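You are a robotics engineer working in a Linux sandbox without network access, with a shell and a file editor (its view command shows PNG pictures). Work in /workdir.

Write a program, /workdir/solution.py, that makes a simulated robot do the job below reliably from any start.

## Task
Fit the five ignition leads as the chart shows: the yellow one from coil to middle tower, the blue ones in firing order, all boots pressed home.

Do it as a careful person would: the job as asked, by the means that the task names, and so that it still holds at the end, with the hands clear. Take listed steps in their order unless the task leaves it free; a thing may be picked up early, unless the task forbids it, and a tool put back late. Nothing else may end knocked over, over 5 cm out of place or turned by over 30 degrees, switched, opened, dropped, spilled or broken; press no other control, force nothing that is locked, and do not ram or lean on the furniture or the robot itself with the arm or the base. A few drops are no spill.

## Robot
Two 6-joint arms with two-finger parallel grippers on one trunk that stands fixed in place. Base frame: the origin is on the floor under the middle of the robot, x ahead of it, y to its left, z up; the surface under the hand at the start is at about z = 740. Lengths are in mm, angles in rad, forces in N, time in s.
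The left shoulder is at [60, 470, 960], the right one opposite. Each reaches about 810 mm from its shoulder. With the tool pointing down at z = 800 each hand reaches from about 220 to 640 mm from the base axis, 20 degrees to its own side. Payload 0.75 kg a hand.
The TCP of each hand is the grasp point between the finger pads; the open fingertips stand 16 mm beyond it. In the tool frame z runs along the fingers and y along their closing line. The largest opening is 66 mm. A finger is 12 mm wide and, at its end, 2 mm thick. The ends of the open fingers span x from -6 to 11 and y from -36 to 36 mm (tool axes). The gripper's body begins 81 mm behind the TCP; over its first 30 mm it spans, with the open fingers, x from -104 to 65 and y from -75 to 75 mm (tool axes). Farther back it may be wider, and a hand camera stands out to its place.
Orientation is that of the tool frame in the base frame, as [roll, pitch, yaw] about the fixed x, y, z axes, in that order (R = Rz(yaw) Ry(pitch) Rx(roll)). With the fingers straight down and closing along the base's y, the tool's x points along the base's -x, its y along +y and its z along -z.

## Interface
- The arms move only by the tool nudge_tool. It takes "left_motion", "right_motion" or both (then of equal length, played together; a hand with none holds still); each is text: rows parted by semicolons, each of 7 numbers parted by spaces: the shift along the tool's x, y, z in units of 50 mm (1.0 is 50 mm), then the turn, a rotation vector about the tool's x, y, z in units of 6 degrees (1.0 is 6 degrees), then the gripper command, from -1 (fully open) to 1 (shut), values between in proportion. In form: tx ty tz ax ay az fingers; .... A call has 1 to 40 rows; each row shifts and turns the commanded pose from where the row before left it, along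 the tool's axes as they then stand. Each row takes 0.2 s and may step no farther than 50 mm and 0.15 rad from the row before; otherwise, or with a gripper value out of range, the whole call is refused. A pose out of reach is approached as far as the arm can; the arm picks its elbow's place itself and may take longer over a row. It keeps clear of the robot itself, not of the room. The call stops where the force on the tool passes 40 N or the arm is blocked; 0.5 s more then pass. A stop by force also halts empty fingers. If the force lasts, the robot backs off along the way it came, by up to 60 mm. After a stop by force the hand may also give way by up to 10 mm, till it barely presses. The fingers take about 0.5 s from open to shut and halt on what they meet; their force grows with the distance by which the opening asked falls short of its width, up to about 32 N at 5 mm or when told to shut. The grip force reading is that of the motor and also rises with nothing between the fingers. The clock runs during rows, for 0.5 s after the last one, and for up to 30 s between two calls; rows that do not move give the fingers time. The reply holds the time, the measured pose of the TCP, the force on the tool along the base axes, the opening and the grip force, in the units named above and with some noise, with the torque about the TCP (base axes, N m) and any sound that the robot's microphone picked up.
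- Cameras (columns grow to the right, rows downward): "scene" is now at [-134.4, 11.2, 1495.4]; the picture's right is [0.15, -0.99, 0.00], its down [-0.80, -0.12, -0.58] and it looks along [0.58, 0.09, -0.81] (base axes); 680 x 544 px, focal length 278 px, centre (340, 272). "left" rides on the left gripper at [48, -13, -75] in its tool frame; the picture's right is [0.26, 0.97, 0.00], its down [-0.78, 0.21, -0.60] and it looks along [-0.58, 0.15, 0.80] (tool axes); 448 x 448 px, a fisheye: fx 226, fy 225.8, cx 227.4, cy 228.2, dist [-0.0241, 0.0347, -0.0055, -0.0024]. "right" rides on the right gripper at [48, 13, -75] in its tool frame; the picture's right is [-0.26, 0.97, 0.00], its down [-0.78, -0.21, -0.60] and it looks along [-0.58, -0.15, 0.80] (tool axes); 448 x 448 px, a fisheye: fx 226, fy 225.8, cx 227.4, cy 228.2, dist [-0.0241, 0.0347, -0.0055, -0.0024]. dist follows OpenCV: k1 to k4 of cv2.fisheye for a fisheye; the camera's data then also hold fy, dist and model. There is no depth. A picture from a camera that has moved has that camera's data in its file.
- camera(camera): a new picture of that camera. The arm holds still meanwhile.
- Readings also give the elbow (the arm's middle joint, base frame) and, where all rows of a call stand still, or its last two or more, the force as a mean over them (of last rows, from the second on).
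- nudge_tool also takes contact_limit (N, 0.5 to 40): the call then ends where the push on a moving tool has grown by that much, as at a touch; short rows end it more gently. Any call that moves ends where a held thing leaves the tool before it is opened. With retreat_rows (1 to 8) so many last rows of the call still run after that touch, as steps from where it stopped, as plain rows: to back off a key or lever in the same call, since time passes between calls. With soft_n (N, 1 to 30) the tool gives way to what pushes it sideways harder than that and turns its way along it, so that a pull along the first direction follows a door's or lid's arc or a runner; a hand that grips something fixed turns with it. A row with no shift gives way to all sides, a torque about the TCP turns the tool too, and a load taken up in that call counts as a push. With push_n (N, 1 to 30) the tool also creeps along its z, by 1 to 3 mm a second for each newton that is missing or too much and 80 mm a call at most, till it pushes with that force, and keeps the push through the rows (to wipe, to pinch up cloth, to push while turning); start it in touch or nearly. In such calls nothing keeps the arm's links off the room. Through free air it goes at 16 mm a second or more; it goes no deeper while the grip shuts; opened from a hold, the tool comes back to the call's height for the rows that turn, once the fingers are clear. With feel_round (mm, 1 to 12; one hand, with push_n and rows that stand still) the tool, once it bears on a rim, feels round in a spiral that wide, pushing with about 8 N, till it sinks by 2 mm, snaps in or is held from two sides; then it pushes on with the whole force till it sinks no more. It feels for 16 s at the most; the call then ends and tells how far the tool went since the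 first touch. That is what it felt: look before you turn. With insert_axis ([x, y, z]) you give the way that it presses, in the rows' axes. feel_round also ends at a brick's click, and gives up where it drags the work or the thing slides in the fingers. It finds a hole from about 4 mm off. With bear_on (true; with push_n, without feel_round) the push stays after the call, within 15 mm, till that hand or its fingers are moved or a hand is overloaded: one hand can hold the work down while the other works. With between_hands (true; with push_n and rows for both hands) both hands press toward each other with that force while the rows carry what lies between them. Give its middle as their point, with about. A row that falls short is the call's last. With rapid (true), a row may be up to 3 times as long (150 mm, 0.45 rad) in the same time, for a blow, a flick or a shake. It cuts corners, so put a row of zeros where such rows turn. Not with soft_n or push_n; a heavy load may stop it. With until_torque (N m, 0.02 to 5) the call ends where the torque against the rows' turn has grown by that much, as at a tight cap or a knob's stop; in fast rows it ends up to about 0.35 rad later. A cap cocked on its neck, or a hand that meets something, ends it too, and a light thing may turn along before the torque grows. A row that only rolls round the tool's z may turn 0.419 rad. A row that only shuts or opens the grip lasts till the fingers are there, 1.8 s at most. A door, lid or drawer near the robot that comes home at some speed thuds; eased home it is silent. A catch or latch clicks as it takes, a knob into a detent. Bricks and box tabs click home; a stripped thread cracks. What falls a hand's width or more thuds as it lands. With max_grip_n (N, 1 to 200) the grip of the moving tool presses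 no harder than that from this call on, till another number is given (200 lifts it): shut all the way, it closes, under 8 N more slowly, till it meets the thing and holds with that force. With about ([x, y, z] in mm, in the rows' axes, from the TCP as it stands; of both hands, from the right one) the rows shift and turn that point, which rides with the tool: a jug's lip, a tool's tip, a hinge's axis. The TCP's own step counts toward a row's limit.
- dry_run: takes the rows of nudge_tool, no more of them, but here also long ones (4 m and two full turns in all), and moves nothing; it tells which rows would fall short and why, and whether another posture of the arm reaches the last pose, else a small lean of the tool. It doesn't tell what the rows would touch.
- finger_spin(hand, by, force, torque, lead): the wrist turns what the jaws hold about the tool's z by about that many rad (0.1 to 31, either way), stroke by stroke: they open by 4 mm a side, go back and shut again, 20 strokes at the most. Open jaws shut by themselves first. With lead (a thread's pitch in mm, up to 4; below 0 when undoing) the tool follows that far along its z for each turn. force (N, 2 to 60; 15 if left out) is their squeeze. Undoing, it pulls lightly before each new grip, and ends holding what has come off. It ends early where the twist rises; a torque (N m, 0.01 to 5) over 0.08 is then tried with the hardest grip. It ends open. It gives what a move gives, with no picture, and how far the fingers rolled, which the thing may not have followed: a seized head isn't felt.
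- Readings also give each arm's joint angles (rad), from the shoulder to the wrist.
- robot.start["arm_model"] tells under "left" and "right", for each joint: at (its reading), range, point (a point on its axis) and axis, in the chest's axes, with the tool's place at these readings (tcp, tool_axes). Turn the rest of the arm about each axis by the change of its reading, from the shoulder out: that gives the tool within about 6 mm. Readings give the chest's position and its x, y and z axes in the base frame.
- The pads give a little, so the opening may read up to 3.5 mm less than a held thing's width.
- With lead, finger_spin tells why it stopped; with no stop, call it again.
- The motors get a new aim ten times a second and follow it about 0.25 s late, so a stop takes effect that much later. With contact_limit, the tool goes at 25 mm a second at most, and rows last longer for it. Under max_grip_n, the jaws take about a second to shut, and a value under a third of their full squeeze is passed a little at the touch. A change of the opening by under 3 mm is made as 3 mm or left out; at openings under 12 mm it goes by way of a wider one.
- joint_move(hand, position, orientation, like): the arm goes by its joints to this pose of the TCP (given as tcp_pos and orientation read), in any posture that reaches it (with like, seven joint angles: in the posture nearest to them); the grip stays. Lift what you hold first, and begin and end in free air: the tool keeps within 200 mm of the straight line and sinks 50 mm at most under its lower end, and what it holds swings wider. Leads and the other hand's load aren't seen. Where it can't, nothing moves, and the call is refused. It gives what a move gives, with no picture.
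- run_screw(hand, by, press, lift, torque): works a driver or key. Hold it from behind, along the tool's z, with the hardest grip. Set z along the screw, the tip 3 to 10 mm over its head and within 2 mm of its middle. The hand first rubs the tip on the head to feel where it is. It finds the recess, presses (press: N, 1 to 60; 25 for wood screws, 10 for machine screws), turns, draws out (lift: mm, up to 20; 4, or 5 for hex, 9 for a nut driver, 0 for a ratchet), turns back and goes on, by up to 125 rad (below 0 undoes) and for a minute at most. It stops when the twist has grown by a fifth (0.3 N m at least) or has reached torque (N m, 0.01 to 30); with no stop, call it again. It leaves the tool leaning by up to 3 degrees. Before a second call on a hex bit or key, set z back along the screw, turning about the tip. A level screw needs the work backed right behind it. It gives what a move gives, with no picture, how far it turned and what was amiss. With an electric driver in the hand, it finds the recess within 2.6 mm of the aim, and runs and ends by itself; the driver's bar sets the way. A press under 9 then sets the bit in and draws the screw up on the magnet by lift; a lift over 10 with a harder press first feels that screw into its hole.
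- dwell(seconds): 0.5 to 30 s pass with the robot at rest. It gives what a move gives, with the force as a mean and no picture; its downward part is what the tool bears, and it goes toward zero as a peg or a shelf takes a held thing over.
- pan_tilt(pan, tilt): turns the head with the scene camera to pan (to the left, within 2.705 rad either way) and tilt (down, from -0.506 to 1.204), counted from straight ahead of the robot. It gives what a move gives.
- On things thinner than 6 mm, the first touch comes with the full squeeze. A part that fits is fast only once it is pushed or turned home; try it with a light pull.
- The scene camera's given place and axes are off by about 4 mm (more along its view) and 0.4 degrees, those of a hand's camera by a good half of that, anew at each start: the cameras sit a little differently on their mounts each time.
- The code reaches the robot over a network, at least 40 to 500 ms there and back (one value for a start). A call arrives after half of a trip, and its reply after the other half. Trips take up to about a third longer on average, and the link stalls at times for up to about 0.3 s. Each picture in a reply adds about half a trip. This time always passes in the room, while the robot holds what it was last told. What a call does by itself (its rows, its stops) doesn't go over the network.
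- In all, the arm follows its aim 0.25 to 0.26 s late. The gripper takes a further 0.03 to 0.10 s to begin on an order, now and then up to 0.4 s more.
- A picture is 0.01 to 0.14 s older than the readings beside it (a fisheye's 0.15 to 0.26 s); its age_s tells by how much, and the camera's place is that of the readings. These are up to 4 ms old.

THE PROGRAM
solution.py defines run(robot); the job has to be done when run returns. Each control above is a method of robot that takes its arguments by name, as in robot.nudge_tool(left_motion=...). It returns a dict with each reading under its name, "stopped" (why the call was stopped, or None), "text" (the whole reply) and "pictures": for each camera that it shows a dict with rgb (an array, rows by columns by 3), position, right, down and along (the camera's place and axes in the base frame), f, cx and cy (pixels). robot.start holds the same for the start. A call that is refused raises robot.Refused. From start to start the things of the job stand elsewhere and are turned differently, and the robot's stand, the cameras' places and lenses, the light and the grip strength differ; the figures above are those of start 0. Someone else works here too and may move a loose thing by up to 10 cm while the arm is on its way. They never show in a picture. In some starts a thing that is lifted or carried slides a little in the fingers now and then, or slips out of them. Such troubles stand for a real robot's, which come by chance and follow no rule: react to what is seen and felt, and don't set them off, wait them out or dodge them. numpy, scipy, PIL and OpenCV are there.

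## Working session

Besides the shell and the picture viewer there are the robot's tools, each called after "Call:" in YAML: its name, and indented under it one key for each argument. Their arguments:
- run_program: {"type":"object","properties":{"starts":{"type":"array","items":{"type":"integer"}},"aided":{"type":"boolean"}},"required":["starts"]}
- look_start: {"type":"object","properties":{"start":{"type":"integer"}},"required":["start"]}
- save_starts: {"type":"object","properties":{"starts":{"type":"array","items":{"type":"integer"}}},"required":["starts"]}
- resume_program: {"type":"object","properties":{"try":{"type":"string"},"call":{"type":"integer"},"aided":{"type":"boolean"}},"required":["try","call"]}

Start 0 reads:
t: 0.0
left_tcp_pos: [268.4, 111.4, 1078.0]
left_orientation: [3.129, -0.005, 3.142]
left_contact_force: [0.1, -0.1, 0.8]
left_wrist_torque: [0.02, 0.03, 0.02]
left_gripper_width: 66.1
left_finger_force: 0.1
left_joint angles: [1.045, 0.206, 0.0, 1.244, 0.0, 1.705, 1.044]
left_elbow: [120.0, 366.9, 1242.1]
right_tcp_pos: [313.2, -165.9, 1064.3]
right_orientation: [-3.131, -0.009, 3.141]
right_contact_force: [-0.4, 1.1, -1.5]
right_wrist_torque: [0.02, -0.06, 0.01]
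right_gripper_width: 66.1
right_finger_force: 0.1
right_joint angles: [0.876, 0.133, 0.0, 1.389, 0.0, 1.634, 0.874]
right_elbow: [123.0, -393.9, 1249.0]
chest position: [0.0, 0.0, 959.8]
chest axes: [[1.0, 0.0, 0.0], [0.0, 1.0, 0.0], [0.0, 0.0, 1.0]]
head pan, tilt: [0.154, 0.949]
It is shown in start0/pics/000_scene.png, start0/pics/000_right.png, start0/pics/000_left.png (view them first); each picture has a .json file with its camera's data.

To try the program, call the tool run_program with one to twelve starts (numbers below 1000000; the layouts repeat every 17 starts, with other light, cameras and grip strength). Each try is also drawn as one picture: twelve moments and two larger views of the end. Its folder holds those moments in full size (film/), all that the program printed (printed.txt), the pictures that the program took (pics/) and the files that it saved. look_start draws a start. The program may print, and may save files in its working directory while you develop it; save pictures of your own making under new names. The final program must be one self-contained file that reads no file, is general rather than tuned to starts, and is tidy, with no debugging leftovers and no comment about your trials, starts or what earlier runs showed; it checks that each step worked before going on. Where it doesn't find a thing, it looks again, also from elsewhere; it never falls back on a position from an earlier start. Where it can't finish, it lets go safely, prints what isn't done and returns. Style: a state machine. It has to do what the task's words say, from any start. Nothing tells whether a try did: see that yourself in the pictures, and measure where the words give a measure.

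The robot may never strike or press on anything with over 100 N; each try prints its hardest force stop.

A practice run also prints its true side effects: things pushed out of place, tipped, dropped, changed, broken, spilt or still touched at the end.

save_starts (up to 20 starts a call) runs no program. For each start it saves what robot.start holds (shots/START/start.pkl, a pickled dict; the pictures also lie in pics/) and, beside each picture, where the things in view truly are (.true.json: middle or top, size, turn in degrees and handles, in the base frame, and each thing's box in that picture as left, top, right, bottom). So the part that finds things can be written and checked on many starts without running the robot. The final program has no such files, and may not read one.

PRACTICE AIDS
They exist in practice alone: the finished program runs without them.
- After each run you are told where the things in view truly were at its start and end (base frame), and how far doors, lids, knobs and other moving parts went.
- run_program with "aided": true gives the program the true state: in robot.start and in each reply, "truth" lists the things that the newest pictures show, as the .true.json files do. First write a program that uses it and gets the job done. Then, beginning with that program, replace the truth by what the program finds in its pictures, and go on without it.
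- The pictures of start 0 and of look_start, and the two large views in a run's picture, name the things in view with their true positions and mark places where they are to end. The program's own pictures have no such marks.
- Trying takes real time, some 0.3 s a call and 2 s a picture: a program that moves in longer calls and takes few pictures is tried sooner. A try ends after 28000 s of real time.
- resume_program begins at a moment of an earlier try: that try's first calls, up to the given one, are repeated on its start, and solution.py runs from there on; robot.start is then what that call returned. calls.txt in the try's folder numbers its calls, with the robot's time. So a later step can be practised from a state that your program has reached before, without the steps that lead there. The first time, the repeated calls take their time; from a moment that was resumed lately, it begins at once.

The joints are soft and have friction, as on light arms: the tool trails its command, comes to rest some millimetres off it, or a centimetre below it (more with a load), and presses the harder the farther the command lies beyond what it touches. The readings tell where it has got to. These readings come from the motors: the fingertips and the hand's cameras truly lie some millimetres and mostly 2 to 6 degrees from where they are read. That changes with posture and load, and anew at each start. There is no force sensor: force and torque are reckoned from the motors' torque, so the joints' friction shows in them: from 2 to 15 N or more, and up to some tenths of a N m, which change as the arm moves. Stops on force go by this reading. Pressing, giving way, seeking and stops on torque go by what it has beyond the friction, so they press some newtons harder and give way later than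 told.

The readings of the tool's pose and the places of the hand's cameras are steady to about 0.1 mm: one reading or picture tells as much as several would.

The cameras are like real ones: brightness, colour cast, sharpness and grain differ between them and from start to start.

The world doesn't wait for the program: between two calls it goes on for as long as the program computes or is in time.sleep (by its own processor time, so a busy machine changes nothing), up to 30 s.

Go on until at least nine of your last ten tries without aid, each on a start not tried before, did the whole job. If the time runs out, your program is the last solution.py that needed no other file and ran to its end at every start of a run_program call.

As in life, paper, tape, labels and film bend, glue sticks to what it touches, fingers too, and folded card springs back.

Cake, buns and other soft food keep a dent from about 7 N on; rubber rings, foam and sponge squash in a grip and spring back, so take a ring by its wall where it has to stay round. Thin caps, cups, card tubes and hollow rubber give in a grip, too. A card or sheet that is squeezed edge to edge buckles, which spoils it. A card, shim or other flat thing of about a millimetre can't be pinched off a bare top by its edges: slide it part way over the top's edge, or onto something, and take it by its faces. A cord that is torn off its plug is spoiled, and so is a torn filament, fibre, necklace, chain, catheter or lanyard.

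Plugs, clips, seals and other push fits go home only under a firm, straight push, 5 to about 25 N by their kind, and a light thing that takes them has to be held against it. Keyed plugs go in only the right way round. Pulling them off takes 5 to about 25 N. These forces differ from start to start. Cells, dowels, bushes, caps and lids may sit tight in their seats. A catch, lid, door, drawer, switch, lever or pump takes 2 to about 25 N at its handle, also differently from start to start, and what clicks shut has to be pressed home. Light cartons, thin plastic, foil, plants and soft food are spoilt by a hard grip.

```bash
cd /workdir; ls -laR . | head -50; cat start0/pics/*.json; nproc; free -g; python3 -c "import cv2, scipy, numpy; print(cv2.__version__, scipy.__version__, numpy.__version__)"; python3 --version
```

```text
.:
total 16
drwxr-xr-x  4 agent agent 4096 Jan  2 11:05 .
drwxr-xr-x 22 root  root  4096 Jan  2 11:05 ..
drwxr-xr-x  2 agent agent 4096 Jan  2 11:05 pics
drwxr-xr-x  3 agent agent 4096 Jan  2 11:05 start0

./pics:
total 8
drwxr-xr-x 2 agent agent 4096 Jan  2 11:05 .
drwxr-xr-x 4 agent agent 4096 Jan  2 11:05 ..

./start0:
total 12
drwxr-xr-x 3 agent agent 4096 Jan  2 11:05 .
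drwxr-xr-x 4 agent agent 4096 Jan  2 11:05 ..
drwxr-xr-x 2 agent agent 4096 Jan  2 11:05 pics

./start0/pics:
total 1176
drwxr-xr-x 2 agent agent   4096 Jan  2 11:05 .
drwxr-xr-x 3 agent agent   4096 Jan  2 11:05 ..
-rw-r--r-- 1 agent agent    271 Jan  1  1970 000_left.json
-rw-r--r-- 1 agent agent 327731 Jan  1  1970 000_left.png
-rw-r--r-- 1 agent agent    277 Jan  1  1970 000_right.json
-rw-r--r-- 1 agent agent 318158 Jan  1  1970 000_right.png
-rw-r--r-- 1 agent agent    195 Jan  1  1970 000_scene.json
-rw-r--r-- 1 agent agent 531496 Jan  1  1970 000_scene.png
{"position": [222.1, 98.5, 1153.4], "right": [-0.2541, 0.9671, 0.0119], "down": [0.7803, 0.1977, 0.5934], "along": [0.5715, 0.16, -0.8048], "f": 226.0, "cx": 227.4, "cy": 228.2, "fy": 225.8, "dist": [-0.0241, 0.0347, -0.0055, -0.0024], "model": "fisheye", "age_s": 0.215}{"position": [265.6, -152.6, 1139.0], "right": [0.2568, 0.9663, -0.0139], "down": [0.7816, -0.1992, 0.5911], "along": [0.5684, -0.1626, -0.8065], "f": 226.0, "cx": 227.4, "cy": 228.2, "fy": 225.8, "dist": [-0.0241, 0.0347, -0.0055, -0.0024], "model": "fisheye", "age_s": 0.217}{"position": [-134.4, 11.2, 1495.4], "right": [0.153, -0.9882, 0.0], "down": [-0.8031, -0.1244, -0.5828], "along": [0.5759, 0.0892, -0.8126], "f": 277.8, "cx": 340.0, "cy": 272.0, "age_s": 0.048}2
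               total        used        free      shared  buff/cache   available
Mem:               3           0           3           0           0           3
Swap:              0           0           0
4.12.0 1.16.1 2.3.5
Python 3.13.15
```

View /workdir/start0/pics/000_scene.png

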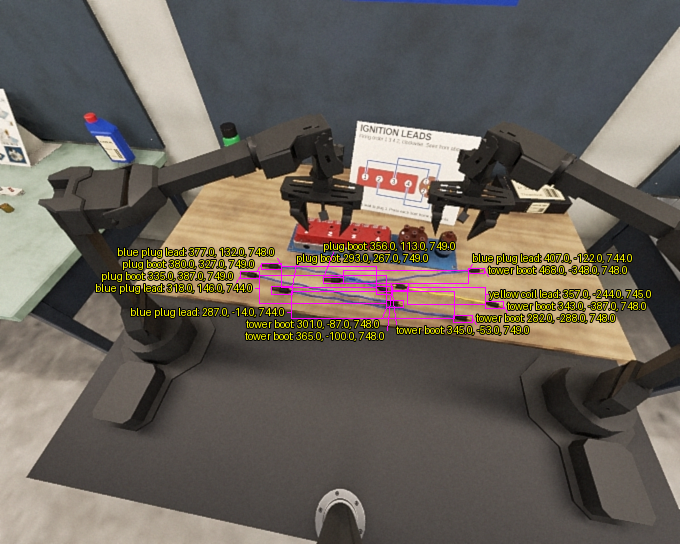

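View /workdir/start0/pics/000_right.png

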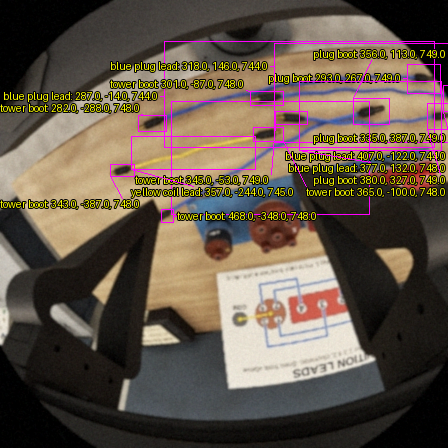

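View /workdir/start0/pics/000_left.png

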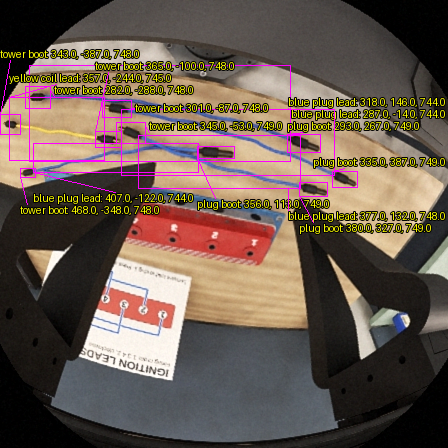

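Call:
save_starts:
  starts: [0,1,2,3,4,5,6,7,8,9,10,11,12,13,14,15,16]

```text
shots/0: start.pkl, pics/000_scene.true.json, pics/000_right.true.json, pics/000_left.true.json
shots/1: start.pkl, pics/000_scene.true.json, pics/000_right.true.json, pics/000_left.true.json
shots/2: start.pkl, pics/000_scene.true.json, pics/000_right.true.json, pics/000_left.true.json
shots/3: start.pkl, pics/000_scene.true.json, pics/000_right.true.json, pics/000_left.true.json
shots/4: start.pkl, pics/000_scene.true.json, pics/000_right.true.json, pics/000_left.true.json
shots/5: start.pkl, pics/000_scene.true.json, pics/000_right.true.json, pics/000_left.true.json
shots/6: start.pkl, pics/000_scene.true.json, pics/000_right.true.json, pics/000_left.true.json
shots/7: start.pkl, pics/000_scene.true.json, pics/000_right.true.json, pics/000_left.true.json
shots/8: start.pkl, pics/000_scene.true.json, pics/000_right.true.json, pics/000_left.true.json
shots/9: start.pkl, pics/000_scene.true.json, pics/000_right.true.json, pics/000_left.true.json
shots/10: start.pkl, pics/000_scene.true.json, pics/000_right.true.json, pics/000_left.true.json
shots/11: start.pkl, pics/000_scene.true.json, pics/000_right.true.json, pics/000_left.true.json
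shots/12: start.pkl, pics/000_scene.true.json, pics/000_right.true.json, pics/000_left.true.json
shots/13: start.pkl, pics/000_scene.true.json, pics/000_right.true.json, pics/000_left.true.json
shots/14: start.pkl, pics/000_scene.true.json, pics/000_right.true.json, pics/000_left.true.json
shots/15: start.pkl, pics/000_scene.true.json, pics/000_right.true.json, pics/000_left.true.json
shots/16: start.pkl, pics/000_scene.true.json, pics/000_right.true.json, pics/000_left.true.json
```

```bash
cd /workdir; ls -la shots/0 shots/0/pics; python3 -c "
import json
d=json.load(open('shots/0/pics/000_scene.true.json'))
print(json.dumps(d)[:8000])
"; python3 -c "
import pickle
d=pickle.load(open('shots/0/start.pkl','rb'))
for k,v in d.items():
    if k=='pictures':
        for c,p in v.items(): print(c,{kk:(vv if kk!='rgb' else vv.shape) for kk,vv in p.items()})
    else: print(k,':',v)
"
```

```text
shots/0:
total 2280
drwxr-xr-x  3 agent agent    4096 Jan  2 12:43 .
drwxr-xr-x 19 agent agent    4096 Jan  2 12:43 ..
drwxr-xr-x  2 agent agent    4096 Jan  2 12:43 pics
-rw-r--r--  1 agent agent 2318947 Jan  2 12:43 start.pkl

shots/0/pics:
total 1196
drwxr-xr-x 2 agent agent   4096 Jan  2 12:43 .
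drwxr-xr-x 3 agent agent   4096 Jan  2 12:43 ..
-rw-r--r-- 1 agent agent    271 Jan  1  1970 000_left.json
-rw-r--r-- 1 agent agent 326602 Jan  1  1970 000_left.png
-rw-r--r-- 1 agent agent   2779 Jan  1  1970 000_left.true.json
-rw-r--r-- 1 agent agent    277 Jan  1  1970 000_right.json
-rw-r--r-- 1 agent agent 315597 Jan  1  1970 000_right.png
-rw-r--r-- 1 agent agent   2786 Jan  1  1970 000_right.true.json
-rw-r--r-- 1 agent agent    195 Jan  1  1970 000_scene.json
-rw-r--r-- 1 agent agent 540737 Jan  1  1970 000_scene.png
-rw-r--r-- 1 agent agent   2794 Jan  1  1970 000_scene.true.json
{"time_s": 0.0, "things": [{"name": "blue plug lead", "centre": [287.0, -14.0, 744.0], "corners": [[293.0, 236.0, 749.0], [282.0, -264.0, 748.0], [282.0, -264.0, 748.0], [293.0, 236.0, 749.0]], "top_z": 750.0, "box": [291, 291, 454, 318]}, {"name": "plug boot", "centre": [293.0, 267.0, 749.0], "size": [20.0, 20.0, 66.0], "yaw": 179.0, "tilt": 90, "foot_top_z": [736.0, 762.0], "box": [271, 286, 292, 294]}, {"name": "tower boot", "centre": [282.0, -288.0, 748.0], "size": [17.0, 17.0, 52.0], "yaw": 179.0, "tilt": 90, "foot_top_z": [737.0, 759.0], "box": [453, 315, 472, 322]}, {"name": "blue plug lead", "centre": [318.0, 146.0, 744.0], "corners": [[303.0, -63.0, 748.0], [303.0, -63.0, 748.0], [333.0, 356.0, 749.0], [333.0, 356.0, 749.0]], "top_z": 750.0, "box": [259, 275, 386, 303]}, {"name": "plug boot", "centre": [335.0, 387.0, 749.0], "size": [20.0, 20.0, 66.0], "yaw": 176.0, "tilt": 90, "foot_top_z": [736.0, 762.0], "box": [240, 271, 259, 278]}, {"name": "tower boot", "centre": [301.0, -87.0, 748.0], "size": [17.0, 17.0, 52.0], "yaw": 176.0, "tilt": 90, "foot_top_z": [737.0, 759.0], "box": [386, 300, 403, 307]}, {"name": "blue plug lead", "centre": [407.0, -122.0, 744.0], "corners": [[359.0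, 82.0, 749.0], [462.0, -325.0, 748.0], [462.0, -325.0, 748.0], [359.0, 82.0, 749.0]], "top_z": 750.0, "box": [343, 270, 468, 283]}, {"name": "plug boot", "centre": [356.0, 113.0, 749.0], "size": [20.0, 20.0, 66.0], "yaw": -174.0, "tilt": 90, "foot_top_z": [736.0, 762.0], "box": [323, 277, 343, 283]}, {"name": "tower boot", "centre": [468.0, -348.0, 748.0], "size": [17.0, 17.0, 52.0], "yaw": -166.0, "tilt": 90, "foot_top_z": [737.0, 759.0], "box": [468, 268, 484, 273]}, {"name": "blue plug lead", "centre": [377.0, 132.0, 748.0], "corners": [[351.0, -30.0, 750.0], [351.0, -30.0, 750.0], [381.0, 296.0, 749.0], [381.0, 296.0, 749.0]], "top_z": 751.0, "box": [281, 266, 376, 287]}, {"name": "plug boot", "centre": [380.0, 327.0, 749.0], "size": [20.0, 20.0, 66.0], "yaw": -178.0, "tilt": 90, "foot_top_z": [736.0, 762.0], "box": [261, 263, 281, 269]}, {"name": "tower boot", "centre": [345.0, -53.0, 749.0], "size": [17.0, 17.0, 52.0], "yaw": -7.0, "tilt": 87, "foot_top_z": [736.0, 761.0], "box": [376, 286, 392, 294]}, {"name": "yellow coil lead", "centre": [357.0, -244.0, 745.0], "corners": [[346.0, -363.0, 748.0], [346.0, -363.0, 748.0], [364.0, -124.0, 748.0], [364.0, -124.0, 748.0]], "top_z": 748.0, "box": [407, 287, 485, 304]}, {"name": "tower boot", "centre": [365.0, -100.0, 748.0], "size": [17.0, 17.0, 52.0], "yaw": 178.0, "tilt": 90, "foot_top_z": [737.0, 759.0], "box": [391, 283, 408, 290]}, {"name": "tower boot", "centre": [343.0, -387.0, 748.0], "size": [17.0, 17.0, 52.0], "yaw": 173.0, "tilt": 90, "foot_top_z": [737.0, 759.0], "box": [485, 301, 503, 308]}]}
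stopped : None
text : t: 0.0
left_tcp_pos: [268.4, 111.4, 1078.0]
left_orientation: [3.129, -0.005, 3.142]
left_contact_force: [0.1, -0.1, 0.8]
left_wrist_torque: [0.02, 0.03, 0.02]
left_gripper_width: 66.1
left_finger_force: 0.1
left_joint angles: [1.045, 0.206, 0.0, 1.244, 0.0, 1.705, 1.044]
left_elbow: [120.0, 366.9, 1242.1]
right_tcp_pos: [313.2, -165.9, 1064.3]
right_orientation: [-3.131, -0.009, 3.141]
right_contact_force: [-0.4, 1.1, -1.5]
right_wrist_torque: [0.02, -0.06, 0.01]
right_gripper_width: 66.1
right_finger_force: 0.1
right_joint angles: [0.876, 0.133, 0.0, 1.389, 0.0, 1.634, 0.874]
right_elbow: [123.0, -393.9, 1249.0]
chest position: [0.0, 0.0, 959.8]
chest axes: [[1.0, 0.0, 0.0], [0.0, 1.0, 0.0], [0.0, 0.0, 1.0]]
head pan, tilt: [0.154, 0.949]
t : 0.0
left_tcp_pos : [268.4, 111.4, 1078.0]
left_orientation : [3.129, -0.005, 3.142]
left_contact_force : [0.1, -0.1, 0.8]
left_wrist_torque : [0.02, 0.03, 0.02]
left_gripper_width : 66.1
left_finger_force : 0.1
left_joint angles : [1.045, 0.206, 0.0, 1.244, 0.0, 1.705, 1.044]
left_elbow : [120.0, 366.9, 1242.1]
right_tcp_pos : [313.2, -165.9, 1064.3]
right_orientation : [-3.131, -0.009, 3.141]
right_contact_force : [-0.4, 1.1, -1.5]
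right_wrist_torque : [0.02, -0.06, 0.01]
right_gripper_width : 66.1
right_finger_force : 0.1
right_joint angles : [0.876, 0.133, 0.0, 1.389, 0.0, 1.634, 0.874]
right_elbow : [123.0, -393.9, 1249.0]
chest position : [0.0, 0.0, 959.8]
chest axes : [[1.0, 0.0, 0.0], [0.0, 1.0, 0.0], [0.0, 0.0, 1.0]]
head pan, tilt : [0.154, 0.949]
scene {'position': array([-134.4,   11.2, 1495.4]), 'right': array([ 0.153 , -0.9882,  0.    ]), 'down': array([-0.8031, -0.1244, -0.5828]), 'along': array([ 0.5759,  0.0892, -0.8126]), 'f': 277.8, 'cx': 340.0, 'cy': 272.0, 'age_s': 0.048, 'rgb': (544, 680, 3)}
right {'position': array([ 265.6, -152.6, 1139. ]), 'right': array([ 0.2568,  0.9663, -0.0139]), 'down': array([ 0.7816, -0.1992,  0.5911]), 'along': array([ 0.5684, -0.1626, -0.8065]), 'f': 226.0, 'cx': 227.4, 'cy': 228.2, 'fy': 225.8, 'dist': array([-0.0241,  0.0347, -0.0055, -0.0024]), 'model': 'fisheye', 'age_s': 0.217, 'rgb': (448, 448, 3)}
left {'position': array([ 222.1,   98.5, 1153.4]), 'right': array([-0.2541,  0.9671,  0.0119]), 'down': array([0.7803, 0.1977, 0.5934]), 'along': array([ 0.5715,  0.16  , -0.8048]), 'f': 226.0, 'cx': 227.4, 'cy': 228.2, 'fy': 225.8, 'dist': array([-0.0241,  0.0347, -0.0055, -0.0024]), 'model': 'fisheye', 'age_s': 0.215, 'rgb': (448, 448, 3)}
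arm_model : {'left': {'at': [1.04493, 0.20525, 0.0, 1.24494, 0.0, 1.70484, 1.04388], 'range': [[-3.05433, 3.05433], [-1.81514, 1.22173], [0.0, 0.0], [0.03491, 3.10669], [-3.05433, 3.05433], [-1.8326, 2.19911], [-3.05433, 3.05433]], 'point': [[60.0, 470.0, -48.0], [60.0, 470.0, 0.0], [60.0, 470.0, 0.0], [120.0, 366.7, 281.6], [219.6, 195.0, 305.6], [269.4, 109.1, 317.6], [268.7, 110.3, 212.9]], 'axis': [[0.0, 0.0, -1.0], [0.8649, 0.5019, 0.0], [0.0, 0.0, 0.0], [0.8649, 0.5019, 0.0], [-0.4983, 0.8586, -0.1203], [0.8649, 0.5019, 0.0001], [0.0067, -0.0116, 0.9999]], 'slides': [False, False, False, False, False, False, False], 'tcp': [268.2, 111.4, 117.9], 'tool_axes': [[-1.0, 0.0003, 0.0059], [0.0003, 0.9999, 0.0116], [-0.0059, 0.0116, -0.9999]]}, 'right': {'at': [0.87616, 0.13334, 0.0, 1.38841, 0.0007, 1.63415, 0.87493], 'range': [[-3.05433, 3.05433], [-1.81514, 1.22173], [0.0, 0.0], [0.03491, 3.10669], [-3.05433, 3.05433], [-1.8326, 2.19911], [-3.05433, 3.05433]], 'point': [[60.0, -470.0, -48.1], [60.0, -470.0, 0.0], [60.0, -470.0, 0.0], [123.3, -394.0, 289.4], [251.2, -240.5, 299.2], [315.1, -163.8, 304.1], [314.1, -164.9, 199.4]], 'axis': [[0.0, 0.0, 1.0], [-0.7683, 0.6401, 0.0], [0.0, 0.0, 0.0], [-0.7683, 0.6401, 0.0], [0.6393, 0.7674, 0.049], [-0.7683, 0.6401, 0.0007], [-0.0097, -0.0105, -0.9999]], 'slides': [False, False, False, False, False, False, False], 'tcp': [313.2, -165.9, 104.4], 'tool_axes': [[-1.0, -0.0004, 0.0089], [-0.0005, 0.9999, -0.0105], [-0.0089, -0.0105, -0.9999]]}}
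```

```bash
cd /workdir; mkdir -p view; cat > mont.py <<'E'
import pickle, cv2, numpy as np, sys
def load(s): return pickle.load(open(f'shots/{s}/start.pkl','rb'))
for k,grp in enumerate([range(0,6),range(6,12),range(12,17)]):
    ims=[]
    for s in grp:
        im=load(s)['pictures']['scene']['rgb'][90:370,170:560]
        im=cv2.resize(im,None,fx=2,fy=2,interpolation=cv2.INTER_CUBIC)
        cv2.putText(im,str(s),(5,25),0,1,(255,255,0),2)
        ims.append(im)
    while len(ims)<6: ims.append(ims[0]*0)
    m=np.vstack([np.hstack(ims[i:i+2]) for i in (0,2,4)])
    cv2.imwrite(f'view/m{k}.png',m[...,::-1])
E
python3 mont.py
```

```text
(no output)
```

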